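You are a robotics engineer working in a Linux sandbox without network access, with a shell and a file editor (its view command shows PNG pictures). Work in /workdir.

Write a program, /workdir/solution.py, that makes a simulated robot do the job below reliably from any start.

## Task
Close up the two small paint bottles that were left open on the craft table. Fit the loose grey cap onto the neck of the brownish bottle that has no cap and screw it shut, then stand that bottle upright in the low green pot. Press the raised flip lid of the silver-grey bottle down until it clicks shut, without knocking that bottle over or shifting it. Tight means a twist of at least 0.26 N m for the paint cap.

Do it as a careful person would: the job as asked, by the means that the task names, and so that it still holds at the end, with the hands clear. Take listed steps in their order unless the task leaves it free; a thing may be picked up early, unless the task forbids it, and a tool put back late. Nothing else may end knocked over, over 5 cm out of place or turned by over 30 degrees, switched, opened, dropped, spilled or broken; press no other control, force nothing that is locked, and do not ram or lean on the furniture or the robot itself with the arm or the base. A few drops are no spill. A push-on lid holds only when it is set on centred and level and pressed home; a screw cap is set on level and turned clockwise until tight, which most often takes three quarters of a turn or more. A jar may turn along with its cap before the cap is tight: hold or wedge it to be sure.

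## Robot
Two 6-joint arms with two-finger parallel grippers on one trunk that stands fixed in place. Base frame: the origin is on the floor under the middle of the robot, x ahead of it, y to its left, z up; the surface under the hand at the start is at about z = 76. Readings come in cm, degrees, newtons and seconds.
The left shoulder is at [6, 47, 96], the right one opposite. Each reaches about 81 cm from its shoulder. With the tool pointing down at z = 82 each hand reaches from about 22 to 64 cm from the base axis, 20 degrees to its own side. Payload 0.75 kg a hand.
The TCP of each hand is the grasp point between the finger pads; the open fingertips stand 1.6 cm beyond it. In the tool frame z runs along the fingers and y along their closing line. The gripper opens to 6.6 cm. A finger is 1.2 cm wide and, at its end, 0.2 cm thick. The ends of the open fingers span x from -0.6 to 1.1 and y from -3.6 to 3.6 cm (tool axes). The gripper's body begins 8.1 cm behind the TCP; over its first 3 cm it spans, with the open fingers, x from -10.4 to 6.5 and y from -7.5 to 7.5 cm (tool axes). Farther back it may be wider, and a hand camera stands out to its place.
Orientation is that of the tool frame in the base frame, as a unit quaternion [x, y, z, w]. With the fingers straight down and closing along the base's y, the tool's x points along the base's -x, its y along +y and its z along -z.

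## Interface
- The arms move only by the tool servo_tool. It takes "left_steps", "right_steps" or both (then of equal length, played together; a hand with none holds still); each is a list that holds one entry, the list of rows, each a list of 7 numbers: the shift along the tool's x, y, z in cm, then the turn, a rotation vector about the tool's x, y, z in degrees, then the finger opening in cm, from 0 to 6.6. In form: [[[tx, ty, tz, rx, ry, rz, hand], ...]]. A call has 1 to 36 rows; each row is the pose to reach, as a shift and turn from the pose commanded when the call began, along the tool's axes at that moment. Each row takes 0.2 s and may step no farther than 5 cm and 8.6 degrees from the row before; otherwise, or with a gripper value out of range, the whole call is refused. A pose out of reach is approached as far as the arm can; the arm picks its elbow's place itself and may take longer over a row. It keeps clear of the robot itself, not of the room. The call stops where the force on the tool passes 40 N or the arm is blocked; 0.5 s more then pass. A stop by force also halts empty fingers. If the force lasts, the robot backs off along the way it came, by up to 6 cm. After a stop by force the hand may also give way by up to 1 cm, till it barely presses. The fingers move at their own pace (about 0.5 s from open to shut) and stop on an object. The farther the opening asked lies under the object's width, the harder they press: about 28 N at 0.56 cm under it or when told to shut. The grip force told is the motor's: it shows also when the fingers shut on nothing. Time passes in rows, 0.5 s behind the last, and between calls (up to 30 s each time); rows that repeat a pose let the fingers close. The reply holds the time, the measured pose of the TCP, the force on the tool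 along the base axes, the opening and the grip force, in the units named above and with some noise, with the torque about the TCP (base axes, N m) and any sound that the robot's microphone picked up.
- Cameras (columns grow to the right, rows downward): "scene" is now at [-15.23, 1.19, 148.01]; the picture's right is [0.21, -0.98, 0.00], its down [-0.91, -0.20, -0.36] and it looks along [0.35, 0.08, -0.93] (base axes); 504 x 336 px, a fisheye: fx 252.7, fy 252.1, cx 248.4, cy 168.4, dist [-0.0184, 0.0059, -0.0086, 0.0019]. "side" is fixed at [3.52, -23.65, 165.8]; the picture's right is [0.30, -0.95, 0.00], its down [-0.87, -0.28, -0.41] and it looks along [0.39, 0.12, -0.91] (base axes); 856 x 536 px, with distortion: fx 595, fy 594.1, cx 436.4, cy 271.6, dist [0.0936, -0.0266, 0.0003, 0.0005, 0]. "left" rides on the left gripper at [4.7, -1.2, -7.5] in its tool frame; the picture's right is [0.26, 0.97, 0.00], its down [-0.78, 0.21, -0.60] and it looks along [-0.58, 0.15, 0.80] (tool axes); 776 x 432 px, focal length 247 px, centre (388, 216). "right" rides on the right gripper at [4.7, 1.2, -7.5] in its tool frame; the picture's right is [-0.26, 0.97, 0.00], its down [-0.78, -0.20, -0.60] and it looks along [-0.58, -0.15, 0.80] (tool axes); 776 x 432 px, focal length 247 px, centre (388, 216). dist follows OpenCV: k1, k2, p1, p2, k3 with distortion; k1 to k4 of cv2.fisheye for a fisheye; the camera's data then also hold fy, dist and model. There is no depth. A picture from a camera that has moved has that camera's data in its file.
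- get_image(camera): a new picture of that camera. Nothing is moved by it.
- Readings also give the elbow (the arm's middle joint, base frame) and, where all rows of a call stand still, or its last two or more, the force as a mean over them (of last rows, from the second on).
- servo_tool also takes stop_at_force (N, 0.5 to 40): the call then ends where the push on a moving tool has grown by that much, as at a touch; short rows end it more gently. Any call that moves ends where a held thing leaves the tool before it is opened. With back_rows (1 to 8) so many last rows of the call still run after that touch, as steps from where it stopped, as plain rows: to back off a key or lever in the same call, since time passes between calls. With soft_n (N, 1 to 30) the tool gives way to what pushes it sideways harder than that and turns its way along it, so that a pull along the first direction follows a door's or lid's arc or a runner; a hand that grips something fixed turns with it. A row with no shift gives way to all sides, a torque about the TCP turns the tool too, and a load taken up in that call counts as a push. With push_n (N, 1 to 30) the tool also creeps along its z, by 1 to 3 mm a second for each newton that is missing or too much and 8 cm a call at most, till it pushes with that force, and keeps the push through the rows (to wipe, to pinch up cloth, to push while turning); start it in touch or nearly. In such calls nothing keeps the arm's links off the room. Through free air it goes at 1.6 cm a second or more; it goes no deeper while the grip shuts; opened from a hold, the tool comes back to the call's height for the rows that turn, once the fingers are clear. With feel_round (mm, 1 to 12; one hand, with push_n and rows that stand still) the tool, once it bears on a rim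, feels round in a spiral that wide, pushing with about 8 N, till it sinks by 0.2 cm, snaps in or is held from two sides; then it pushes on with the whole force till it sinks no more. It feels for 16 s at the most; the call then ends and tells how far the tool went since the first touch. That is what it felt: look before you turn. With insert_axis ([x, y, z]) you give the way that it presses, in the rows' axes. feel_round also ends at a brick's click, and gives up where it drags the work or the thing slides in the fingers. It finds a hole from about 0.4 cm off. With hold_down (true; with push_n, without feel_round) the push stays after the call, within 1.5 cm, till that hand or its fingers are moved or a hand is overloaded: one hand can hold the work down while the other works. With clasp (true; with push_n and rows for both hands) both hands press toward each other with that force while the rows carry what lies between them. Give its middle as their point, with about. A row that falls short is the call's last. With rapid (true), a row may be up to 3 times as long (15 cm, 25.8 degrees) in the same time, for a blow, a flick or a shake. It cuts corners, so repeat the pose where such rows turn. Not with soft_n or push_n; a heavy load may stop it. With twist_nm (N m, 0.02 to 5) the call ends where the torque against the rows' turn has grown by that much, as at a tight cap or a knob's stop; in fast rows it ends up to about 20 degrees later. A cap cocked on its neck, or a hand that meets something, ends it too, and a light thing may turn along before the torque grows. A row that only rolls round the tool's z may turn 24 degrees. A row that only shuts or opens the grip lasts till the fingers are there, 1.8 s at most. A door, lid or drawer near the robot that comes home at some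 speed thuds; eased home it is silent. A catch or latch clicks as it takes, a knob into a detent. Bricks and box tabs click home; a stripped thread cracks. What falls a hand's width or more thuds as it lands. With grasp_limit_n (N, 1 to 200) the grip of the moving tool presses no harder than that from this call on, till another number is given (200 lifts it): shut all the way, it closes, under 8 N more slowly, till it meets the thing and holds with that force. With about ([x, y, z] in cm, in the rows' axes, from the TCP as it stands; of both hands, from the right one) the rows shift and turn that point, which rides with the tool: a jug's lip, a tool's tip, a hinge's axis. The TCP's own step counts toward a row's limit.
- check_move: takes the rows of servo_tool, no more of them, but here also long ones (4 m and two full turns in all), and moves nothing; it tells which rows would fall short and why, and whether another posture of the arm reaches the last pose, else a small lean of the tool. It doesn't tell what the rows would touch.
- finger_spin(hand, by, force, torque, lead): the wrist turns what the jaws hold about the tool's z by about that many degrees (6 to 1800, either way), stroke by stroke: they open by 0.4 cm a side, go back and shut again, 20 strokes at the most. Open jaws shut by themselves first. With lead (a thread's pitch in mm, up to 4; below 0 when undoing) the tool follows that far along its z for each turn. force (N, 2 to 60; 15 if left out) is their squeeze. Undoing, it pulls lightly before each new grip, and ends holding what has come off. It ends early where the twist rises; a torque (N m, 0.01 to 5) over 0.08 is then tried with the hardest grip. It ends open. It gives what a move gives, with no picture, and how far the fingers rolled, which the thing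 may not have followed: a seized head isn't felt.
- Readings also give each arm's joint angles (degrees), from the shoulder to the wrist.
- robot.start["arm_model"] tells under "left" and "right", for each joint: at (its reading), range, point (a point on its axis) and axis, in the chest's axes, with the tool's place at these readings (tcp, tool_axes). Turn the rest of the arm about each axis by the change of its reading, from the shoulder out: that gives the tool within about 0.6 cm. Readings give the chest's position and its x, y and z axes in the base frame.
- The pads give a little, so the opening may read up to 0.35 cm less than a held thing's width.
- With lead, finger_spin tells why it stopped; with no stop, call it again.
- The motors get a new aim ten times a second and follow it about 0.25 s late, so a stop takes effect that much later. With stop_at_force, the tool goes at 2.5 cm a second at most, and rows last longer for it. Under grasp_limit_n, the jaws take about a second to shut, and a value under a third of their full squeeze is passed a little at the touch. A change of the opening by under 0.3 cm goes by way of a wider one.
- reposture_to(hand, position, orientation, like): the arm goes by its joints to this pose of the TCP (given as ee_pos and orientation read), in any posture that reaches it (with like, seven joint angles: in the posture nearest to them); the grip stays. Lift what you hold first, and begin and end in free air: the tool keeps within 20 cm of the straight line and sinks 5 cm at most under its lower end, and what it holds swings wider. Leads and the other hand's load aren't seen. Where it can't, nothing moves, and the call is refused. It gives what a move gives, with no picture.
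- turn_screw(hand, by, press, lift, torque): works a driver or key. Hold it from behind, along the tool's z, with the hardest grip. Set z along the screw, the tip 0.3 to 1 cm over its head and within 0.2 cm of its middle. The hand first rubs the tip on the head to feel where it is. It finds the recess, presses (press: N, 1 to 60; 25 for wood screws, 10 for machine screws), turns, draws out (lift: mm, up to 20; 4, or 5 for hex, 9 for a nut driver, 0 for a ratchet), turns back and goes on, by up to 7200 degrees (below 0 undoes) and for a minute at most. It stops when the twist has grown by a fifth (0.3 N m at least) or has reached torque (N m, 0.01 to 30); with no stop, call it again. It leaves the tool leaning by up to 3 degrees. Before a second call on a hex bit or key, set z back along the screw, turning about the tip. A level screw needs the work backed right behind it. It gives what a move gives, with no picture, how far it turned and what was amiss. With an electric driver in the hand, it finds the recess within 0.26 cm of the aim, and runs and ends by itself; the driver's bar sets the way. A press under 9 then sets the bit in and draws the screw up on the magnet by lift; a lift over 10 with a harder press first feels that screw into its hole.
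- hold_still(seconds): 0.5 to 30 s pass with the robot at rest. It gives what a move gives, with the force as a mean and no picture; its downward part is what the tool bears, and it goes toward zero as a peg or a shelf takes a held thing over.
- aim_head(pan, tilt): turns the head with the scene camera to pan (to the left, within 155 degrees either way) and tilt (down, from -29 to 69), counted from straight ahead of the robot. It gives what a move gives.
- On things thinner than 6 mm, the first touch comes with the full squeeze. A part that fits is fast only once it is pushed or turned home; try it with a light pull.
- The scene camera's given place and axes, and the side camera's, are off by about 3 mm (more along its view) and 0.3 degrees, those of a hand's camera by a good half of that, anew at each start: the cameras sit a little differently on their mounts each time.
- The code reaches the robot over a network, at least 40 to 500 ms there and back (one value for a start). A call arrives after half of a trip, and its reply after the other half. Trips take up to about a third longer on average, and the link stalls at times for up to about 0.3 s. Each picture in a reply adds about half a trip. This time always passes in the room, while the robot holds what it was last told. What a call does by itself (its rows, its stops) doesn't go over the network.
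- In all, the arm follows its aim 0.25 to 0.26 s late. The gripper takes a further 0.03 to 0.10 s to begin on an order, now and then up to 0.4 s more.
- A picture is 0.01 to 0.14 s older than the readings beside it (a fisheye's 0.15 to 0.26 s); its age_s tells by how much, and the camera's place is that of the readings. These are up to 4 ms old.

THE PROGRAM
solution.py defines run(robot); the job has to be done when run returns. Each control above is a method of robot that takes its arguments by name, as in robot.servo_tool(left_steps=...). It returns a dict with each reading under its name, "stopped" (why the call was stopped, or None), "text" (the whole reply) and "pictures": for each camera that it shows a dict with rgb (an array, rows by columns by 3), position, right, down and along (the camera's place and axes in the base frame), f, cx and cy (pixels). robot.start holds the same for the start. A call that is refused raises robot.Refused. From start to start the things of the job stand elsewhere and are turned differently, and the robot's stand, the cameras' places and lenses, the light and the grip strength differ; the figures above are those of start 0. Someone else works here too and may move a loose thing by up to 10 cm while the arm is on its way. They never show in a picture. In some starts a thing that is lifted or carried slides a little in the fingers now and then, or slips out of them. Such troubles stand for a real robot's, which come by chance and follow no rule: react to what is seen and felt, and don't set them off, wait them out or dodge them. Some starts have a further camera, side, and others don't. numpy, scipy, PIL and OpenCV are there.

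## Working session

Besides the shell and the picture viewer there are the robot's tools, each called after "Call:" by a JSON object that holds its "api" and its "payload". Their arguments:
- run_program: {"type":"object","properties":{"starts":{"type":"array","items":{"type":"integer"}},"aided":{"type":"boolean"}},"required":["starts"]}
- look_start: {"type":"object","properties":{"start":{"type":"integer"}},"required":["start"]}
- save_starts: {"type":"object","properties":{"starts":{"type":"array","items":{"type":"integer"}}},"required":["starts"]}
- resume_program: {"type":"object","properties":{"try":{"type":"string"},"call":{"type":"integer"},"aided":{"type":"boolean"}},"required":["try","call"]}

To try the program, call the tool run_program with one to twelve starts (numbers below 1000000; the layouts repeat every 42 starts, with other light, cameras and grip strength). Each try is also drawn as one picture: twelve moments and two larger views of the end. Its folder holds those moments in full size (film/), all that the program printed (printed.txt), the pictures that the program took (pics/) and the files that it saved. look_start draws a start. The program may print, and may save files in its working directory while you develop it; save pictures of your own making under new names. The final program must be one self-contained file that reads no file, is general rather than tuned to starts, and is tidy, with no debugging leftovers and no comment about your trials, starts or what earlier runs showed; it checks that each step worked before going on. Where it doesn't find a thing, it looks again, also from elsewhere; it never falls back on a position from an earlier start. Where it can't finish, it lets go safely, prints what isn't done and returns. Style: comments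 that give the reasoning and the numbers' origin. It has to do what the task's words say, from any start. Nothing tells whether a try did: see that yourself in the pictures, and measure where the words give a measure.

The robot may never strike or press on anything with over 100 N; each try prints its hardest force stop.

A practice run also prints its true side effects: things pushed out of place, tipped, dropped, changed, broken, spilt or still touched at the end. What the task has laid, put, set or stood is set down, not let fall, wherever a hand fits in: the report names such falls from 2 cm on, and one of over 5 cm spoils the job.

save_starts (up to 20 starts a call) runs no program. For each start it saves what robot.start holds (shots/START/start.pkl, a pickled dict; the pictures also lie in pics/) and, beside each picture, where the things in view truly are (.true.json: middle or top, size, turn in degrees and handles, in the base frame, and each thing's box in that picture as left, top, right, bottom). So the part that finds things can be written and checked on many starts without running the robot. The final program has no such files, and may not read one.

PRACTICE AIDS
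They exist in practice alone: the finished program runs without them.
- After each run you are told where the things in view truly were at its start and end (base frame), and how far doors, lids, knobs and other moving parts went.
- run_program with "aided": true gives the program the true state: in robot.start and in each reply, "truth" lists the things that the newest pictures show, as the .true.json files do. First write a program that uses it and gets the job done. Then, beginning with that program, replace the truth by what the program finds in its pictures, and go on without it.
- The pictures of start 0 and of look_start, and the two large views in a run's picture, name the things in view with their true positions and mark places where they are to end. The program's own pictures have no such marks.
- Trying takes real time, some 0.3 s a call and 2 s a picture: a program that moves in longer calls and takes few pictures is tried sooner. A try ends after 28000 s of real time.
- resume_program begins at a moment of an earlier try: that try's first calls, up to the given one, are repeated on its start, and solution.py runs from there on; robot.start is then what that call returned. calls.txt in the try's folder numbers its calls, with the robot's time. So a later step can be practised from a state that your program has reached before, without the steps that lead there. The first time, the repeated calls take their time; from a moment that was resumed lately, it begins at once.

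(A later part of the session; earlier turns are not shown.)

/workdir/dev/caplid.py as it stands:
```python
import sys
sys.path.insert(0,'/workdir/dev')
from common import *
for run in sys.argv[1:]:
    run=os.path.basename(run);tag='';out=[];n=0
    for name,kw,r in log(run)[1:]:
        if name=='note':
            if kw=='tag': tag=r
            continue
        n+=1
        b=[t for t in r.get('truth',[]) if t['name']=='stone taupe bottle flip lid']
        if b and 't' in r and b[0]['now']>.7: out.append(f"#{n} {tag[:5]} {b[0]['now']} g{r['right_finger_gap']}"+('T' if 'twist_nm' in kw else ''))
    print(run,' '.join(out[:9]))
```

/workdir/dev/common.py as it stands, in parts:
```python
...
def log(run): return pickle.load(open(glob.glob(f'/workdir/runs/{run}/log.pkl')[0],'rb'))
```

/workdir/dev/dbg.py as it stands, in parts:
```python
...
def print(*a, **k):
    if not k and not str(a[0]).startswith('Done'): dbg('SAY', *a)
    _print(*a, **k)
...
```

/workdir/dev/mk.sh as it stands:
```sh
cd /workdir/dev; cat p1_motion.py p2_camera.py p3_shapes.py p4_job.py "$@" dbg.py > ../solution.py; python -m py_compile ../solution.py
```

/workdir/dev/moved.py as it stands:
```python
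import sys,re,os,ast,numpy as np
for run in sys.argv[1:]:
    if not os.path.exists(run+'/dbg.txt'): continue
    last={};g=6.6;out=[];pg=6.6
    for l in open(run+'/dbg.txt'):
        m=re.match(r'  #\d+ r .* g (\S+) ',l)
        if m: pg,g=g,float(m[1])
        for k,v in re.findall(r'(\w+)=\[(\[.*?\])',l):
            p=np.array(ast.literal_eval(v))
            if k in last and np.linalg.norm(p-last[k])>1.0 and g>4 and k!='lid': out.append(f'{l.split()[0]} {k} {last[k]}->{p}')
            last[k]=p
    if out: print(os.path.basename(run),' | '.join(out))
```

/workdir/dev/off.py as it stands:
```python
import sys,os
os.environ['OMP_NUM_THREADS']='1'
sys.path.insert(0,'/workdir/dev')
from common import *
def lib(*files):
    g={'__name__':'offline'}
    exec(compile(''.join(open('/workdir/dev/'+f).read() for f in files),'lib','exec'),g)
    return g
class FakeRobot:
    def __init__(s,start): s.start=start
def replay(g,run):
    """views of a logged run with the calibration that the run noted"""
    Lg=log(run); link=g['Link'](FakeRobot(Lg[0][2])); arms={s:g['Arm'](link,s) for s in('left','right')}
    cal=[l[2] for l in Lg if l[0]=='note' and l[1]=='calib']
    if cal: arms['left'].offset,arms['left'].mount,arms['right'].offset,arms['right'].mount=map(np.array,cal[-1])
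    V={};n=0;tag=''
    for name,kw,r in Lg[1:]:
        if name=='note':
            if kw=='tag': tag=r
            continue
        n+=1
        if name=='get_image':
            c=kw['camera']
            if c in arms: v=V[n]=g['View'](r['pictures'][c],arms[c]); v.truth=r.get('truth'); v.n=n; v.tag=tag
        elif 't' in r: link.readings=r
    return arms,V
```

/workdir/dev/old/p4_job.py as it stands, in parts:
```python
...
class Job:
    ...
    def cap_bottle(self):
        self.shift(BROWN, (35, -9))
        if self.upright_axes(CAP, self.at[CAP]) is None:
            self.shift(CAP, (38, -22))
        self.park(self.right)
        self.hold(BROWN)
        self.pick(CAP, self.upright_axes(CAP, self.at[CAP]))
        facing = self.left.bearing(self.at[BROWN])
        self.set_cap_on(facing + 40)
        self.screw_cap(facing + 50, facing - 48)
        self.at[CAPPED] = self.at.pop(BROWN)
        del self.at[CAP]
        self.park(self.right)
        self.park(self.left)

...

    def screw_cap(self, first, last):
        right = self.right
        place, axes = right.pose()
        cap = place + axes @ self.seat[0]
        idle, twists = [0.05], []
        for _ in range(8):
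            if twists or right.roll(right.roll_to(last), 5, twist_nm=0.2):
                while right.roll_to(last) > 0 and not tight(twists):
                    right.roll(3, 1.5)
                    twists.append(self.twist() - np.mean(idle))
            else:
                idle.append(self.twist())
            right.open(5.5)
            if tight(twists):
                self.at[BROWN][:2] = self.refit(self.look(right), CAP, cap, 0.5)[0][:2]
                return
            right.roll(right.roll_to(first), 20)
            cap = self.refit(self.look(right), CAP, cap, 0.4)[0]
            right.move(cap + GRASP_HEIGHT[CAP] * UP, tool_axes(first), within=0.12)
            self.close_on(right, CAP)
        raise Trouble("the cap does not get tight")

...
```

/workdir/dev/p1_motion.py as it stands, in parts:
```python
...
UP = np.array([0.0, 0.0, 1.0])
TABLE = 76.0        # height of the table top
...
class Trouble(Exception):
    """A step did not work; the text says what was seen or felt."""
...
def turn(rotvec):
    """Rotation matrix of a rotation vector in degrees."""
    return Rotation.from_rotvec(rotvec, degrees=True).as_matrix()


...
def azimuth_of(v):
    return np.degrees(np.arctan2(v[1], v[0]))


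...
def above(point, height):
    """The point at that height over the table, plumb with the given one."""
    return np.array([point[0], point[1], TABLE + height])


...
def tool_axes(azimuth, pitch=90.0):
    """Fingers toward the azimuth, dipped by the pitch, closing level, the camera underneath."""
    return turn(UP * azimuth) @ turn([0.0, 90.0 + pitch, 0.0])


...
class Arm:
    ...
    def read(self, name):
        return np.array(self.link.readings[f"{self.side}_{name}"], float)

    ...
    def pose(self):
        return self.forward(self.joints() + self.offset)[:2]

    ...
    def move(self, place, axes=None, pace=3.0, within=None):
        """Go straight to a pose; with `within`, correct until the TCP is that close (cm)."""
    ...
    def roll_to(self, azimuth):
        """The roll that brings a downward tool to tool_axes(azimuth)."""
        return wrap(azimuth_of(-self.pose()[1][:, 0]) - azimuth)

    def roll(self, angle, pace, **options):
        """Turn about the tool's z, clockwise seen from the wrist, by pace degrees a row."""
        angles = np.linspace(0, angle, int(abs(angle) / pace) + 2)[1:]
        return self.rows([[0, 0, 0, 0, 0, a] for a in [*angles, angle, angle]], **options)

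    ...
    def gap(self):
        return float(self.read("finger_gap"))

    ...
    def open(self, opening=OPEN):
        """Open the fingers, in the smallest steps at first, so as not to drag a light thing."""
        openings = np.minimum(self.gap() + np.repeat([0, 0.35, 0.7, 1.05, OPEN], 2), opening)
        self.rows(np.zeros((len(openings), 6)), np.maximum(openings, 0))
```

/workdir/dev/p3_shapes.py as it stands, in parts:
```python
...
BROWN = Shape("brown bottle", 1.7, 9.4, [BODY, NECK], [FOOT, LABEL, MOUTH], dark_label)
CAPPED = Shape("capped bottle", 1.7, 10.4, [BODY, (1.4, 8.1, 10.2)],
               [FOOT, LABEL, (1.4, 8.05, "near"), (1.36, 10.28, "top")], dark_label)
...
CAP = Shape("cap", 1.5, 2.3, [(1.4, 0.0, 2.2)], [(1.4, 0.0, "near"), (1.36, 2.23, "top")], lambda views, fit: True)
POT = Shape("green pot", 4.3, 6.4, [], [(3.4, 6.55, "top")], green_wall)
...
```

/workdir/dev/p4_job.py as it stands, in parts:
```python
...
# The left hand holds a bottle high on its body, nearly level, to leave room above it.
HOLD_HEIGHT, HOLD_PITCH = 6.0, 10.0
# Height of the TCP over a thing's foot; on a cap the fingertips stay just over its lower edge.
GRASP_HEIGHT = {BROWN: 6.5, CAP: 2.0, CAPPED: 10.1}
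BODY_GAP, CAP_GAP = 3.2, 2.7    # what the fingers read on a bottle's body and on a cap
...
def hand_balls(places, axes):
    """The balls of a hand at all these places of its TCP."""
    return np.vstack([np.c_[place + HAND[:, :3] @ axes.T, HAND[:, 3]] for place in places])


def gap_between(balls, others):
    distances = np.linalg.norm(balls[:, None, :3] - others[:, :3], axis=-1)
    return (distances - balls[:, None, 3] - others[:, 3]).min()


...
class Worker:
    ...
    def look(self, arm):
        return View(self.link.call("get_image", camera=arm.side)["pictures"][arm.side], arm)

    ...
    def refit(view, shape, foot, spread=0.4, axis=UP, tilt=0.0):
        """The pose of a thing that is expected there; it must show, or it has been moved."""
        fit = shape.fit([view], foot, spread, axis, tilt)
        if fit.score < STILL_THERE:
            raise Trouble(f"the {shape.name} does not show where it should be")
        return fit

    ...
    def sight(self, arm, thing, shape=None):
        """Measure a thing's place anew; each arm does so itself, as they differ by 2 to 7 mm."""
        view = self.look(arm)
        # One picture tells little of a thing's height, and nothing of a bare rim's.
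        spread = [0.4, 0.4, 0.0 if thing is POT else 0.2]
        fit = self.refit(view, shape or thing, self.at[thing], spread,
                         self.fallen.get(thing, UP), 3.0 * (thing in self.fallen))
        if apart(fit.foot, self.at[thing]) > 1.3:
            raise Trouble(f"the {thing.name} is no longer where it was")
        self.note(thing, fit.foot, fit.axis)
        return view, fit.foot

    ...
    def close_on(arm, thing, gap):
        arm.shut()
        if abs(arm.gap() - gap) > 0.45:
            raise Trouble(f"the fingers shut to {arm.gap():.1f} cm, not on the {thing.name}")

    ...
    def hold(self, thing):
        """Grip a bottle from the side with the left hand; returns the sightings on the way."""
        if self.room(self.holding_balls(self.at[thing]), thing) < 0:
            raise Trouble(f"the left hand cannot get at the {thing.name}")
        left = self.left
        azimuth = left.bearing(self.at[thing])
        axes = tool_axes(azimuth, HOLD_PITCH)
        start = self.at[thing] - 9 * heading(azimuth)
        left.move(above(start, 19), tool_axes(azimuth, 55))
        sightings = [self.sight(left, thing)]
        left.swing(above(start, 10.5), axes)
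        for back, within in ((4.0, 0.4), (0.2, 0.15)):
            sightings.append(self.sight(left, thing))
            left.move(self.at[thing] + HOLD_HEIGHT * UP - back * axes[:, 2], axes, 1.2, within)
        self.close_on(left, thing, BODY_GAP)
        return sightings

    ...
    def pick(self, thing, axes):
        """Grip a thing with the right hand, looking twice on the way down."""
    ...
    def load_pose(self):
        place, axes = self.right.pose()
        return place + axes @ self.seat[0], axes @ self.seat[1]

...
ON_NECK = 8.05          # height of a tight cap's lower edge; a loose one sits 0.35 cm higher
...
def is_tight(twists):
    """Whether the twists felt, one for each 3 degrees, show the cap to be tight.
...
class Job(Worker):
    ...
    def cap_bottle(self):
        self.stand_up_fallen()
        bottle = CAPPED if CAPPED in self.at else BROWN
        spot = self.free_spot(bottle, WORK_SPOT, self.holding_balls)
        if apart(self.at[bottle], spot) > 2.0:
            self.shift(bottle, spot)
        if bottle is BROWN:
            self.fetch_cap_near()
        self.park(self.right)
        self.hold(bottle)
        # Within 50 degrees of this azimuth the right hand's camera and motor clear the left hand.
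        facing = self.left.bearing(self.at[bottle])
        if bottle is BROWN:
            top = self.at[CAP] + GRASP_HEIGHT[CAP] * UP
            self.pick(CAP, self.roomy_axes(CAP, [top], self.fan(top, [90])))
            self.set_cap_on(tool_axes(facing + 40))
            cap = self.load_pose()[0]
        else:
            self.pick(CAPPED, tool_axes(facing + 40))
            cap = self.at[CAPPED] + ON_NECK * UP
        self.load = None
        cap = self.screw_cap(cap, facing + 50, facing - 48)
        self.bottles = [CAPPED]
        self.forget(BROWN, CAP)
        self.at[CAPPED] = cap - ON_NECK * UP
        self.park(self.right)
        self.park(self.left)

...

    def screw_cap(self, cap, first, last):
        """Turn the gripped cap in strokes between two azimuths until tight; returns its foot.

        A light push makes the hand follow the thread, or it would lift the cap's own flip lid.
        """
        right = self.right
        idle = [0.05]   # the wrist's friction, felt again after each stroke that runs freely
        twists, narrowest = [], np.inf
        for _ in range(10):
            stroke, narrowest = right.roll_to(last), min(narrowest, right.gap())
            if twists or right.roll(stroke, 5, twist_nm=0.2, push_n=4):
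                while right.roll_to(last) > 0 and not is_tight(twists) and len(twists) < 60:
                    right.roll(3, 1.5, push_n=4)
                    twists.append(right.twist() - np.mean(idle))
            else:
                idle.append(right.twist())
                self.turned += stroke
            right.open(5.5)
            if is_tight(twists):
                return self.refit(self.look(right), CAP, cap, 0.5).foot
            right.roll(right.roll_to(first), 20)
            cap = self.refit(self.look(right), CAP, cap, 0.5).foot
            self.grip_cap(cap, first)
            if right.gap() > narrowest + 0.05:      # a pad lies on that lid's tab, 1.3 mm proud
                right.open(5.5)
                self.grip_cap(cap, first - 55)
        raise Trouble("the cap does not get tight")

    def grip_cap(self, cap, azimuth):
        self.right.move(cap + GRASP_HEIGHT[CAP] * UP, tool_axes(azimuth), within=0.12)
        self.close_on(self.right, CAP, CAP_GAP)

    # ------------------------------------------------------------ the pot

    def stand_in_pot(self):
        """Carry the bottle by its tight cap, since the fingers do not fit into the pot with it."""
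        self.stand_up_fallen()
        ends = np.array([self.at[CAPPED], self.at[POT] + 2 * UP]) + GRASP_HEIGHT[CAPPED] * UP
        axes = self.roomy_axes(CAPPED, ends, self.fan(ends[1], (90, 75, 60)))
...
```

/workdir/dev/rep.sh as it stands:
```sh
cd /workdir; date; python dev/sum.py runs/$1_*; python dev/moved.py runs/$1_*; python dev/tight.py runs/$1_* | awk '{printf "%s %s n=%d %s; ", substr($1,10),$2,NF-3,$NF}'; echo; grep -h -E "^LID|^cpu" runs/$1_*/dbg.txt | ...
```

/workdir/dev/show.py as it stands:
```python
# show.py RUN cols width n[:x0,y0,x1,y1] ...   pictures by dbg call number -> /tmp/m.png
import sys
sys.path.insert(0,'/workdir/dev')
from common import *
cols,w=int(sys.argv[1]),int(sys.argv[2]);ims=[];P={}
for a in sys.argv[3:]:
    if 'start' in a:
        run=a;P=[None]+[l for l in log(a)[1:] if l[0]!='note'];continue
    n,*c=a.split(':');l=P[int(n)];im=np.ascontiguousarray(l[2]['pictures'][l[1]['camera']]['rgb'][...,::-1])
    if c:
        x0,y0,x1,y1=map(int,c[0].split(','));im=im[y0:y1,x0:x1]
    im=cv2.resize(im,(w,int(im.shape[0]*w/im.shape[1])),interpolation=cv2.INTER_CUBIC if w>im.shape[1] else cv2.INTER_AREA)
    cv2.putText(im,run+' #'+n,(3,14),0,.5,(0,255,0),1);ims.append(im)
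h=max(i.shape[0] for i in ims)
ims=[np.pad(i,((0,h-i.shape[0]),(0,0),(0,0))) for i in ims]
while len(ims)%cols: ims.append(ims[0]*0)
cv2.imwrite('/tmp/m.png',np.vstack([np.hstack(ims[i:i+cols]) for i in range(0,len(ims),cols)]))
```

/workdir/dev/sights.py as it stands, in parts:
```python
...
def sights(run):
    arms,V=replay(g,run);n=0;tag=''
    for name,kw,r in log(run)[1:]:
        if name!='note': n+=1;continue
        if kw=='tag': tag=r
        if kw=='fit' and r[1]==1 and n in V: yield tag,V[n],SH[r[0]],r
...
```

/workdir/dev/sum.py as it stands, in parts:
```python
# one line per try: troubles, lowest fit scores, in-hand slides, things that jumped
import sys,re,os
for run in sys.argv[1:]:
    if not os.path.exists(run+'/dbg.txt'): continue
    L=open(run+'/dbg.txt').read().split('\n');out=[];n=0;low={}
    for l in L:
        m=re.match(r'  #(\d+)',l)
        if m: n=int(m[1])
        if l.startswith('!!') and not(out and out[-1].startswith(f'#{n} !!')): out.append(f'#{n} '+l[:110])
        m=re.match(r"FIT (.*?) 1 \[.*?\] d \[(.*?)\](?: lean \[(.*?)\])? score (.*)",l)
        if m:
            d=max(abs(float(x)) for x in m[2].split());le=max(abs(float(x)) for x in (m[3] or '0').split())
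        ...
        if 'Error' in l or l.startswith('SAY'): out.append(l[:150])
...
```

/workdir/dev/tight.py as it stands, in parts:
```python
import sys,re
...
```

```bash
cd /workdir && sh dev/rep.sh 025; echo; python dev/caplid.py runs/025*
```

```text
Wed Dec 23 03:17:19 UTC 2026
025_start27 391 #114 cap d=1.32 lean=0.0 s=0.66 | #120 !! screw_cap the fingers shut to 0.0 cm, not on the cap | SAY Trouble: the fingers shut to 0.0 cm, not on the cap | #207 cap d=1.27 lean=0.0 s=0.71 | #213 !! screw_cap the fingers shut to 0.0 cm, not on the cap | SAY Trouble: the fingers shut to 0.0 cm, not on the cap | #327 cap d=0.82 lean=0.0 s=0.63
025_start28 347 #118 cap d=1.55 lean=0.0 s=0.58 | #124 !! screw_cap the fingers shut to 0.0 cm, not on the cap | SAY Trouble: the fingers shut to 0.0 cm, not on the cap | #200 cap d=1.6 lean=0.0 s=0.61 | #206 !! screw_cap the fingers shut to 0.0 cm, not on the cap | SAY Trouble: the fingers shut to 0.0 cm, not on the cap | #312 green pot d=0.25 lean=0.0 s=0.41 | #320 capped bottle d=0.46 lean=0.56 s=0.64
025_start29 398 #90 cap d=1.47 lean=0.0 s=0.67 | #96 !! screw_cap the fingers shut to 0.0 cm, not on the cap | SAY Trouble: the fingers shut to 0.0 cm, not on the cap | #178 cap d=1.43 lean=0.0 s=0.57 | #184 !! screw_cap the fingers shut to 0.0 cm, not on the cap | SAY Trouble: the fingers shut to 0.0 cm, not on the cap | #266 !! screw_cap something holds the right hand up | SAY Trouble: something holds the right hand up | #371 capped bottle d=0.54 lean=0.67 s=0.68
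025_start30 218 
025_start31 208 #56 brown bottle d=1.9 lean=1.07 s=0.76 | #165 green pot d=0.28 lean=0.0 s=0.39
025_start32 199 
025_start27 #113 brown [35.6 -9.1 80.7]->[34.  -9.9 80.7] | #113 cap [35.5 -9.1 85. ]->[34.  -9.9 85. ] | #115 brown [34.  -9.9 80.7]->[ 32.4 -10.6  80.7] | #115 cap [34.  -9.9 85. ]->[ 32.3 -10.7  85. ] | #121 cap [ 32.7 -10.6  85.1]->[ 33.8 -10.8  85.2] | #122 brown [33.7 -9.8 81. ]->[34.8 -9.4 81.7] | #122 cap [ 33.8 -10.8  85.2]->[ 35.  -10.3  85.9] | #124 brown [35.4 -9.1 81.5]->[35.  -8.2 80.7] | #124 cap [35.6 -9.9 85.7]->[35.  -8.2 85. ] | #206 brown [35.  -8.  80.7]->[33.7 -8.8 80.7] | #206 cap [35.  -8.1 84.9]->[33.6 -8.8 84.9] | #208 brown [33.6 -8.8 80.7]->[32.1 -9.5 80.8] | #208 cap [33.6 -8.8 84.9]->[32.  -9.6 85. ] | #215 brown [33.  -8.7 80.9]->[34.2 -8.4 82. ] | #215 cap [33.1 -9.5 85.2]->[34.4 -9.  86.3] | #217 brown [34.9 -8.  81.8]->[34.5 -7.2 80.7] | #217 cap [35.2 -8.6 86. ]->[34.5 -7.2 85. ]
025_start28 #117 brown [34.5 -9.3 80.7]->[ 33.  -10.2  80.7] | #117 cap [34.5 -9.4 85. ]->[ 32.9 -10.2  85. ] | #119 brown [ 33.  -10.2  80.7]->[ 31.3 -10.9  80.7] | #119 cap [ 32.9 -10.2  85. ]->[ 31.2 -11.   85. ] | #125 brown [ 28.8 -11.9  81. ]->[33.1 -9.9 80.8] | #125 cap [ 28.6 -12.   85.3]->[ 33.  -10.2  85.1] | #126 brown [33.1 -9.9 80.8]->[ 33.8 -10.1  82.4] | #126 cap [ 33.  -10.2  85.1]->[ 33.6 -10.2  86.8] | #127 brown [ 33.8 -10.1  82.4]->[34.8 -9.4 81.5] | #127 cap [ 33.6 -10.2  86.8]->[34.8 -9.5 85.8] | #199 brown [34.5 -9.2 80.7]->[ 33.  -10.   80.7] | #199 cap [34.6 -9.2 84.9]->[ 33.  -10.   84.9] | #201 brown [ 33.  -10.   80.7]->[ 31.2 -10.8  80.7] | #201 cap [ 33.  -10.   84.9]->[ 31.2 -10.8  84.9] | #207 brown [ 28.7 -11.8  80.8]->[32.3 -9.8 81. ] | #207 cap [ 28.6 -11.8  85. ]->[ 32.6 -10.8  85.2] | #208 brown [32.3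 -9.8 81. ]->[33.5 -9.6 82.4] | #208 cap [ 32.6 -10.8  85.2]->[ 33.8 -10.5  86.6] | #209 brown [33.5 -9.6 82.4]->[34.5 -9.  81.7] | #209 cap [ 33.8 -10.5  86.6]->[35.  -9.9 86. ] | #210 brown [34.5 -9.  81.7]->[34.  -7.9 80.7] | #210 cap [35.  -9.9 86. ]->[34.  -7.9 85. ]
025_start29 #89 brown [35.1 -8.6 80.7]->[33.8 -9.2 80.7] | #89 cap [35.1 -8.7 85.1]->[33.7 -9.4 85.1] | #91 brown [33.8 -9.2 80.7]->[ 32.3 -10.   80.7] | #91 cap [33.7 -9.4 85.1]->[ 32.2 -10.1  85.2] | #97 cap [ 32.3 -10.   85.2]->[ 33.4 -10.2  85.3] | #98 brown [33.2 -9.3 80.9]->[33.9 -9.4 82.4] | #98 cap [ 33.4 -10.2  85.3]->[ 34.  -10.1  86.8] | #99 brown [33.9 -9.4 82.4]->[35.  -8.6 81.6] | #99 cap [ 34.  -10.1  86.8]->[35.3 -9.4 86. ] | #100 brown [35.  -8.6 81.6]->[34.5 -7.8 80.7] | #100 cap [35.3 -9.4 86. ]->[34.5 -7.8 85.2] | #177 brown [34.3 -7.7 80.7]->[33.  -8.5 80.8] | #177 cap [34.3 -7.8 85. ]->[33.1 -8.7 85.1] | #179 brown [33.  -8.5 80.8]->[31.2 -9.3 80.8] | #179 cap [33.1 -8.7 85.1]->[31.2 -9.5 85.1] | #186 brown [33.  -8.4 81. ]->[34.5 -7.7 81.2] | #186 cap [32.8 -8.7 85.4]->[34.5 -7.9 85.6]
27 (23.3, n=13 .53/354/26; 28 (32.6, n=4 .51/353/2; 29 (21.6, n=7 .38/350/10; 30 (24.7, n=17 .54/353/30; 31 (32.1, n=4 .53/351/-1; 32 (26.2, n=5 .56/353/2; 
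LID 342 72 LID 342 0 cpu 65.26 LID 342 72 LID 342 6 cpu 61.05 LID 342 72 LID 342 0 cpu 72.08 LID 342 72 LID 342 0 cpu 34.77 LID 342 72 LID 342 0 cpu 36.53 LID 342 72 LID 342 0 cpu 36.79 
025_start27 
025_start28 #197 screw 0.9 g2.69T
025_start29 
025_start30 
025_start31 
025_start32 
```

```bash
cd /workdir && sed -n '/#104 /,/#121 /p' runs/025_start27/dbg.txt | cut -c1-230; sed -n '/#84 /,/#92 /p;/#255 /,/#267 /p' runs/025_start29/dbg.txt | cut -c1-230; python dev/show.py 2 776 025_start27 114 025_start29 90
```

```text
  #104 pic right 
FIT cap 1 [34.74 -9.2  84.42] d [-0.17  0.01 -0.04] score 0.64
  #105 r p [34.88, -9.2, 86.3] q6 63.5 F [1.2, -6.0, 1.0] Tz -0.11 g 5.44 0.1    brown=[[35.2,-9.3,80.7],-122.0,1] cap=[[35.2,-9.3,85.0],-56.0,1]
  #106 r p [34.45, -8.79, 86.35] q6 63.6 F [-6.2, -8.7, -0.5] Tz 0.01 g 5.46 0.2    brown=[[35.2,-9.2,80.7],-122.0,0] cap=[[35.2,-9.3,85.0],-56.0,0]
  #107 r p [34.83, -8.96, 86.24] q6 63.7 F [-4.6, -5.7, -0.1] Tz -0.07 g 5.46 0.0    brown=[[35.3,-9.2,80.7],-122.0,1] cap=[[35.3,-9.2,85.0],-56.0,1]
  #108 r p [35.3, -9.21, 86.34] q6 63.7 F [-1.8, -2.1, -1.0] Tz -0.07 g 5.46 0.0    brown=[[35.5,-9.1,80.7],-122.0,1] cap=[[35.4,-9.2,85.0],-56.0,1]
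  #109 r p [35.02, -9.2, 86.2] q6 64.1 F [-3.5, -4.7, -1.9] Tz -0.01 g 5.46 0.1    
  #110 r p [34.97, -9.09, 86.26] q6 64.0 F [0.0, 1.4, 0.1] Tz 0.03 g 2.67 23.8    brown=[[35.4,-9.2,80.7],-122.0,1] cap=[[35.4,-9.2,85.1],-54.0,1]
  #111 r p [35.41, -8.79, 86.11] q6 161.8 F [3.4, 1.6, 12.7] Tz 0.05 g 2.65 24.0 {'twist_nm': 0.2, 'push_n': 4}   brown=[[35.7,-9.0,80.7],-121.0,1] cap=[[35.6,-9.1,85.0],-152.0,1]
  #112 r p [35.51, -8.86, 86.13] q6 161.8 F [2.5, 1.6, -0.2] Tz 0.0 g 5.52 0.0    brown=[[35.6,-9.1,80.7],-122.0,1] cap=[[35.5,-9.1,85.0],-154.0,1]
  #113 r p [36.27, -9.18, 85.87] q6 65.7 F [2.7, -4.7, 3.3] Tz -0.37 g 5.65 2.2    brown=[[34.0,-9.9,80.7],-124.0,1] cap=[[34.0,-9.9,85.0],-133.0,1]
  #114 pic right 
FIT cap 1 [33.42 -9.89 84.36] d [-1.32 -0.69 -0.06] score 0.66
  #115 r p [34.76, -10.06, 86.03] q6 65.1 F [24.1, 13.7, 2.9] Tz -0.48 g 5.71 3.6    brown=[[32.4,-10.6,80.7],-126.0,2] cap=[[32.3,-10.7,85.0],-135.0,2]
  #116 r p [34.38, -10.25, 86.09] q6 65.1 F [24.2, 7.1, -1.9] Tz -0.61 g 5.67 3.1    brown=[[32.0,-10.8,80.8],-126.0,3] cap=[[31.8,-10.9,85.0],-136.0,3]
  #117 r p [34.1, -10.38, 86.12] q6 64.9 F [30.7, 10.8, -1.5] Tz -0.71 g 5.67 2.4    brown=[[31.7,-10.9,80.8],-127.0,3] cap=[[31.5,-11.0,85.0],-136.0,3]
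  #118 r p [34.07, -10.37, 86.15] q6 64.6 F [26.6, -1.1, -5.9] Tz -0.69 g 5.59 1.3    brown=[[31.7,-11.0,80.8],-127.0,3] cap=[[31.5,-11.1,85.0],-137.0,3]
  #119 r p [34.05, -10.34, 86.23] q6 64.6 F [23.9, -9.0, -8.3] Tz -0.61 g 5.52 0.0    brown=[[31.7,-11.0,80.8],-127.0,4] cap=[[31.4,-11.1,85.1],-137.0,4]
  #120 r p [31.38, -8.32, 86.57] q6 63.2 F [9.8, 4.4, -4.1] Tz -0.26 g 0.0 17.0    brown=[[33.0,-10.3,80.8],-125.0,5] cap=[[32.7,-10.6,85.1],-96.0,5]
!! screw_cap the fingers shut to 0.0 cm, not on the cap
!! cap_bottle the fingers shut to 0.0 cm, not on the cap
SAY Trouble: the fingers shut to 0.0 cm, not on the cap
>> let_go
>> park right
  #121 r p [31.81, -8.65, 86.71] q6 64.1 F [15.2, 5.2, 0.5] Tz -0.53 g 6.49 0.0    brown=[[33.7,-9.8,81.0],-127.0,13] cap=[[33.8,-10.8,85.2],-46.0,13]
  #84 r p [35.04, -8.32, 88.11] q6 77.1 F [2.6, 2.5, -0.9] Tz 0.0 g 2.66 24.9    cap=[[35.2,-8.6,86.7],127.0,0]
  #85 r p [35.08, -8.19, 88.01] q6 77.0 F [3.9, 7.1, 0.3] Tz 0.0 g 2.66 25.3    cap=[[35.3,-8.4,86.5],127.0,0]
  #86 r p [34.93, -8.5, 86.68] q6 76.2 F [0.9, 1.2, 4.0] Tz 0.03 g 2.66 24.6 {'push_n': 8, 'feel_round': 3} d): it sank and bears again, or is held from two sides; the commanded po {'the right tool went since the first touch': [-0
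>> screw_cap   
  #87 r p [35.15, -8.37, 86.57] q6 164.6 F [-0.2, -0.9, 9.6] Tz 0.07 g 2.66 25.0 {'twist_nm': 0.2, 'push_n': 4}   brown=[[35.4,-8.4,80.7],59.0,2] cap=[[35.3,-8.5,85.1],40.0,2]
  #88 r p [35.18, -8.43, 86.17] q6 164.7 F [-1.2, -4.6, 2.2] Tz -0.03 g 5.5 0.0    brown=[[35.1,-8.6,80.7],58.0,2] cap=[[35.1,-8.7,85.1],39.0,2]
  #89 r p [36.04, -8.74, 86.24] q6 67.5 F [1.8, -5.0, 1.0] Tz -0.29 g 5.57 1.4    brown=[[33.8,-9.2,80.7],57.0,2] cap=[[33.7,-9.4,85.1],38.0,2]
  #90 pic right 
FIT cap 1 [33.76 -9.79 84.56] d [-1.47 -0.71 -0.01] score 0.67
  #91 r p [34.64, -9.47, 86.43] q6 68.7 F [26.5, 14.0, 4.1] Tz -0.5 g 5.6 2.2    brown=[[32.3,-10.0,80.7],55.0,2] cap=[[32.2,-10.1,85.2],36.0,2]
  #92 r p [34.14, -9.72, 86.48] q6 68.6 F [18.6, -0.8, -4.5] Tz -0.46 g 5.63 2.3    brown=[[31.8,-10.2,80.8],54.0,3] cap=[[31.6,-10.3,85.2],35.0,3]
  #255 r p [34.25, -7.11, 86.42] q6 69.5 F [0.5, -1.4, 1.8] Tz -0.07 g 5.47 0.1    brown=[[34.4,-7.3,80.7],58.0,0] cap=[[34.4,-7.3,85.0],-49.0,0]
  #256 r p [34.21, -7.12, 86.35] q6 68.6 F [1.3, 0.0, 2.0] Tz -0.05 g 5.44 0.1    cap=[[34.4,-7.3,85.0],-48.0,0]
  #257 r p [33.89, -7.03, 86.4] q6 68.8 F [-1.1, -1.1, -0.1] Tz -0.03 g 5.47 0.1    
  #258 r p [34.16, -7.02, 86.52] q6 69.2 F [-3.0, -2.8, 0.0] Tz 0.0 g 5.47 0.1    
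  #259 r p [34.16, -7.03, 86.51] q6 69.2 F [2.2, 3.2, 2.2] Tz 0.05 g 2.66 25.2    
  #260 r p [34.36, -6.93, 86.44] q6 166.5 F [2.7, 2.4, 11.4] Tz 0.1 g 2.66 24.4 {'twist_nm': 0.2, 'push_n': 4}   brown=[[34.6,-7.2,80.7],58.0,0] cap=[[34.6,-7.2,84.9],-146.0,1]
  #261 r p [34.38, -6.92, 86.2] q6 166.7 F [-0.1, 0.2, 4.4] Tz 0.04 g 5.5 0.0    brown=[[34.4,-7.3,80.7],58.0,0] cap=[[34.4,-7.3,85.0],-146.0,0]
  #262 r p [35.34, -7.45, 86.29] q6 69.5 F [0.3, -7.2, 3.3] Tz -0.13 g 5.5 0.0    brown=[[34.0,-7.5,80.7],57.0,0] cap=[[34.0,-7.5,84.9],-147.0,0]
  #263 pic right 
FIT cap 1 [34.1  -7.87 84.34] d [-0.34 -0.14 -0.12] score 0.74
  #264 r p [33.71, -7.33, 86.33] q6 68.9 F [2.3, -5.8, 3.6] Tz -0.13 g 5.47 0.1    
  #265 r p [33.72, -7.31, 86.34] q6 69.0 F [-3.9, -14.4, 1.9] Tz -0.16 g 5.5 0.0    
  #266 r p [33.14, -6.5, 86.53] q6 69.1 F [3.3, 4.4, 5.0] Tz 0.02 g 5.5 0.0    brown=[[34.3,-7.3,80.7],58.0,0] cap=[[34.3,-7.3,85.0],-146.0,0]
!! screw_cap something holds the right hand up
!! cap_bottle something holds the right hand up
SAY Trouble: something holds the right hand up
>> let_go
>> park right
  #267 r p [33.09, -6.6, 86.33] q6 69.1 F [-0.5, -2.5, 2.5] Tz 0.07 g 6.53 0.0    
```

View /tmp/m.png

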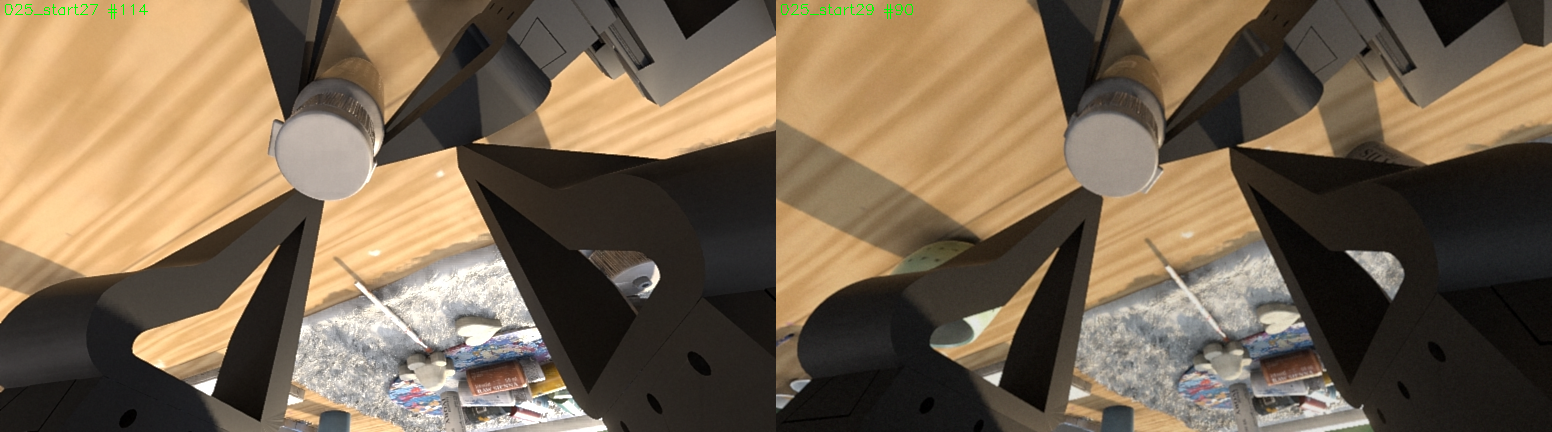

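```bash
cd /workdir && cat > /tmp/s4.py <<'E'
import sys
sys.path.insert(0,'/workdir/dev')
from sights import *
np.set_printoptions(precision=2,suppress=True,linewidth=200)
for run in sys.argv[1:]:
    run=os.path.basename(run);S=list(sights(run))
    lf=[(v,r) for t,v,sh,r in S if sh is BROWN and v.arm.side=='left'][:3]
    c=[(v,r) for t,v,sh,r in S if t=='screw_cap'][0]
    L=[l for l in log(run)[1:] if l[0]!='note']
    left=lf[0][0].arm;out=[]
    n0=lf[-1][0].n
    shut=[i for i in range(n0,n0+8) if L[i][2].get('left_finger_gap',9)<4][0]
    for i in (shut-1,shut,c[0].n-2):
        left.link.readings=L[i][2];p,R=left.pose();out.append(f"{(p-lf[-1][1][6][0])@turn(UP*azimuth_of(R[:,2]))} pitch {-np.degrees(np.arcsin(R[2,2])):.1f}")
    print(run,'Lfoot z',np.array([r[6][0][2] for v,r in lf]),'Rcap z %.2f'%c[1][6][0][2],*out)
E
python /tmp/s4.py runs/025* runs/024*
cat > /tmp/s5.py <<'E'
import sys
sys.path.insert(0,'/workdir/dev')
from off import *
g=lib('p1_motion.py','p2_camera.py','p3_shapes.py','p4_job.py');globals().update({k:v for k,v in g.items() if not k.startswith('__')})
for h,p in((6,10),(5.5,13),(5.2,15),(4.6,20)):
    A=tool_axes(0,p);Lb=hand_balls([h*UP-.2*A[:,2]],A)
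    print(h,p,[[round(float(gap_between(Lb[[3,4,5,9,10,11,12,13,14,15]],hand_balls([z*UP],tool_axes(a)))),1) for a in (-50,-30,0,30,50,60)] for z in (10,11.5)])
E
python /tmp/s5.py
```

```text
025_start27 Lfoot z [75.98 76.19 76.47] Rcap z 84.46 [-0.21 -0.13  6.07] pitch 10.0 [-0.19 -0.06  6.07] pitch 10.0 [-0.19 -0.3   6.08] pitch 9.9
025_start28 Lfoot z [76.   76.27 76.54] Rcap z 84.55 [-0.14  0.01  6.09] pitch 10.0 [-0.15 -0.1   6.09] pitch 10.1 [-0.1  -0.48  6.11] pitch 9.9
025_start29 Lfoot z [75.86 76.28 76.52] Rcap z 84.56 [-0.09  0.07  6.11] pitch 9.9 [-0.07  0.07  6.1 ] pitch 10.1 [-0.06 -1.7   6.15] pitch 10.1
025_start30 Lfoot z [75.94 76.15 76.12] Rcap z 84.47 [-0.21  0.    5.97] pitch 9.8 [-0.19  0.06  6.03] pitch 9.8 [-0.21  0.54  6.04] pitch 9.7
025_start31 Lfoot z [75.93 76.08 76.05] Rcap z 84.48 [-0.24 -0.02  6.  ] pitch 10.1 [-0.23 -0.01  6.03] pitch 10.1 [-0.15 -0.03  6.04] pitch 9.9
025_start32 Lfoot z [76.   76.19 76.47] Rcap z 84.62 [-0.27 -0.08  5.94] pitch 10.1 [-0.27 -0.07  5.98] pitch 10.0 [-0.23 -0.13  5.97] pitch 9.9
024_start22 Lfoot z [75.82 76.16 76.12] Rcap z 84.46 [-0.26 -0.02  5.9 ] pitch 10.2 [-0.24 -0.02  5.91] pitch 10.3 [-0.29  0.37  5.89] pitch 10.3
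024_start24 Lfoot z [75.89 76.19 76.15] Rcap z 84.54 [-0.22 -0.07  5.96] pitch 10.1 [-0.21 -0.08  5.97] pitch 10.2 [-0.25  0.32  6.  ] pitch 10.5
024_start25 Lfoot z [76.05 76.31 76.26] Rcap z 84.68 [-0.3   0.01  6.07] pitch 9.9 [-0.28  0.02  6.09] pitch 9.9 [-0.24  0.36  6.06] pitch 9.9
024_start26 Lfoot z [75.73 76.01 76.31] Rcap z 84.42 [-0.23  0.01  5.99] pitch 9.9 [-0.22  0.01  6.01] pitch 9.9 [-0.16 -0.3   6.04] pitch 10.2
6 10 [[1.7, 2.0, 1.3, 2.0, 1.7, 1.4], [2.2, 2.8, 2.0, 2.8, 2.2, 1.4]]
5.5 13 [[1.7, 1.7, 0.8, 1.7, 1.7, 0.9], [1.7, 2.4, 1.6, 2.4, 1.7, 0.9]]
5.2 15 [[1.4, 1.4, 0.4, 1.4, 1.4, 0.6], [1.4, 2.1, 1.2, 2.1, 1.4, 0.6]]
4.6 20 [[0.5, 0.4, -0.6, 0.4, 0.5, -0.3], [0.5, 1.2, 0.3, 1.2, 0.5, -0.4]]
```

```bash
cd /workdir && cat > dev/ed.py <<'E'
class Ed:
    def __init__(s,p): s.p='/workdir/dev/'+p; s.s=open(s.p).read()
    def __call__(s,a,b):
        assert s.s.count(a)==1,(s.s.count(a),a)
        s.s=s.s.replace(a,b); open(s.p,'w').write(s.s)
    def between(s,a,b,new):
        i=s.s.index(a);j=s.s.index(b,i) if b else len(s.s)
        s.s=s.s[:i]+new+s.s[j:]; open(s.p,'w').write(s.s)
E
python - <<'E'
import sys;sys.path.insert(0,'dev')
from ed import Ed
rep=Ed('p4_job.py')
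rep('''        # One picture tells little of a thing's height, and nothing of a bare rim's.
        spread = [0.4, 0.4, 0.0 if thing is POT else 0.2]
        fit = self.refit(view, shape or thing, self.at[thing], spread,
''','''        fit = self.refit(view, shape or thing, self.at[thing], [0.4, 0.4, 0.2],
''')
rep('HOLD_HEIGHT, HOLD_PITCH = 6.0, 10.0','HOLD_HEIGHT, HOLD_PITCH = 5.6, 12.5')
rep('''            left.move(self.at[thing] + HOLD_HEIGHT * UP - back * axes[:, 2], axes, 1.2, within)
''','''            # A single picture may take the shoulder for the label's edge, 3 mm lower.
            floor = np.median([foot[2] for _, foot in sightings]) - TABLE
            grasp = above(self.at[thing], floor + HOLD_HEIGHT)
            left.move(grasp - back * axes[:, 2], axes, 1.2, within)
''')
rep('''            right.open(5.5)
            if is_tight(twists):
                return self.refit(self.look(right), CAP, cap, 0.5).foot
            right.roll(right.roll_to(first), 20)
            cap = self.refit(self.look(right), CAP, cap, 0.5).foot
            self.grip_cap(cap, first)
            if right.gap() > narrowest + 0.05:      # a pad lies on that lid's tab, 1.3 mm proud
                right.open(5.5)
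                self.grip_cap(cap, first - 55)
        raise Trouble("the cap does not get tight")

    def grip_cap(self, cap, azimuth):
        self.right.move(cap + GRASP_HEIGHT[CAP] * UP, tool_axes(azimuth), within=0.12)
        self.close_on(self.right, CAP, CAP_GAP)
''','''            if is_tight(twists):
                return self.release_cap(first)
            self.regrip_cap(first)
            if right.gap() > narrowest + 0.05:      # a pad lies on that lid's tab, 1.3 mm proud
                self.regrip_cap(first - 55)
        raise Trouble("the cap does not get tight")

    def release_cap(self, azimuth):
        """Let go and roll to the azimuth, well over the left fingers; returns the cap's foot."""
        right, place = self.right, self.right.pose()[0]
        right.open(5.5)
        right.move(place + 1.5 * UP, pace=0.8)
        right.roll(right.roll_to(azimuth), 20)
        return self.refit(self.look(right), CAP, place - GRASP_HEIGHT[CAP] * UP, 0.5).foot

    def regrip_cap(self, azimuth):
        grasp = self.release_cap(azimuth) + (GRASP_HEIGHT[CAP] + 0.2) * UP
        self.right.move(grasp, tool_axes(azimuth), 0.6, within=0.12)
        self.close_on(self.right, CAP, CAP_GAP)
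''')
rep('def screw_cap(self, cap, first, last):','def screw_cap(self, first, last):')
rep('''            cap = self.load_pose()[0]
        else:
            self.pick(CAPPED, tool_axes(facing + 40))
            cap = self.at[CAPPED] + ON_NECK * UP
''','''        else:
            self.pick(CAPPED, tool_axes(facing + 40))
''')
rep('self.screw_cap(cap, facing + 50','self.screw_cap(facing + 50')
E
sh dev/mk.sh
```

```text
(no output)
```

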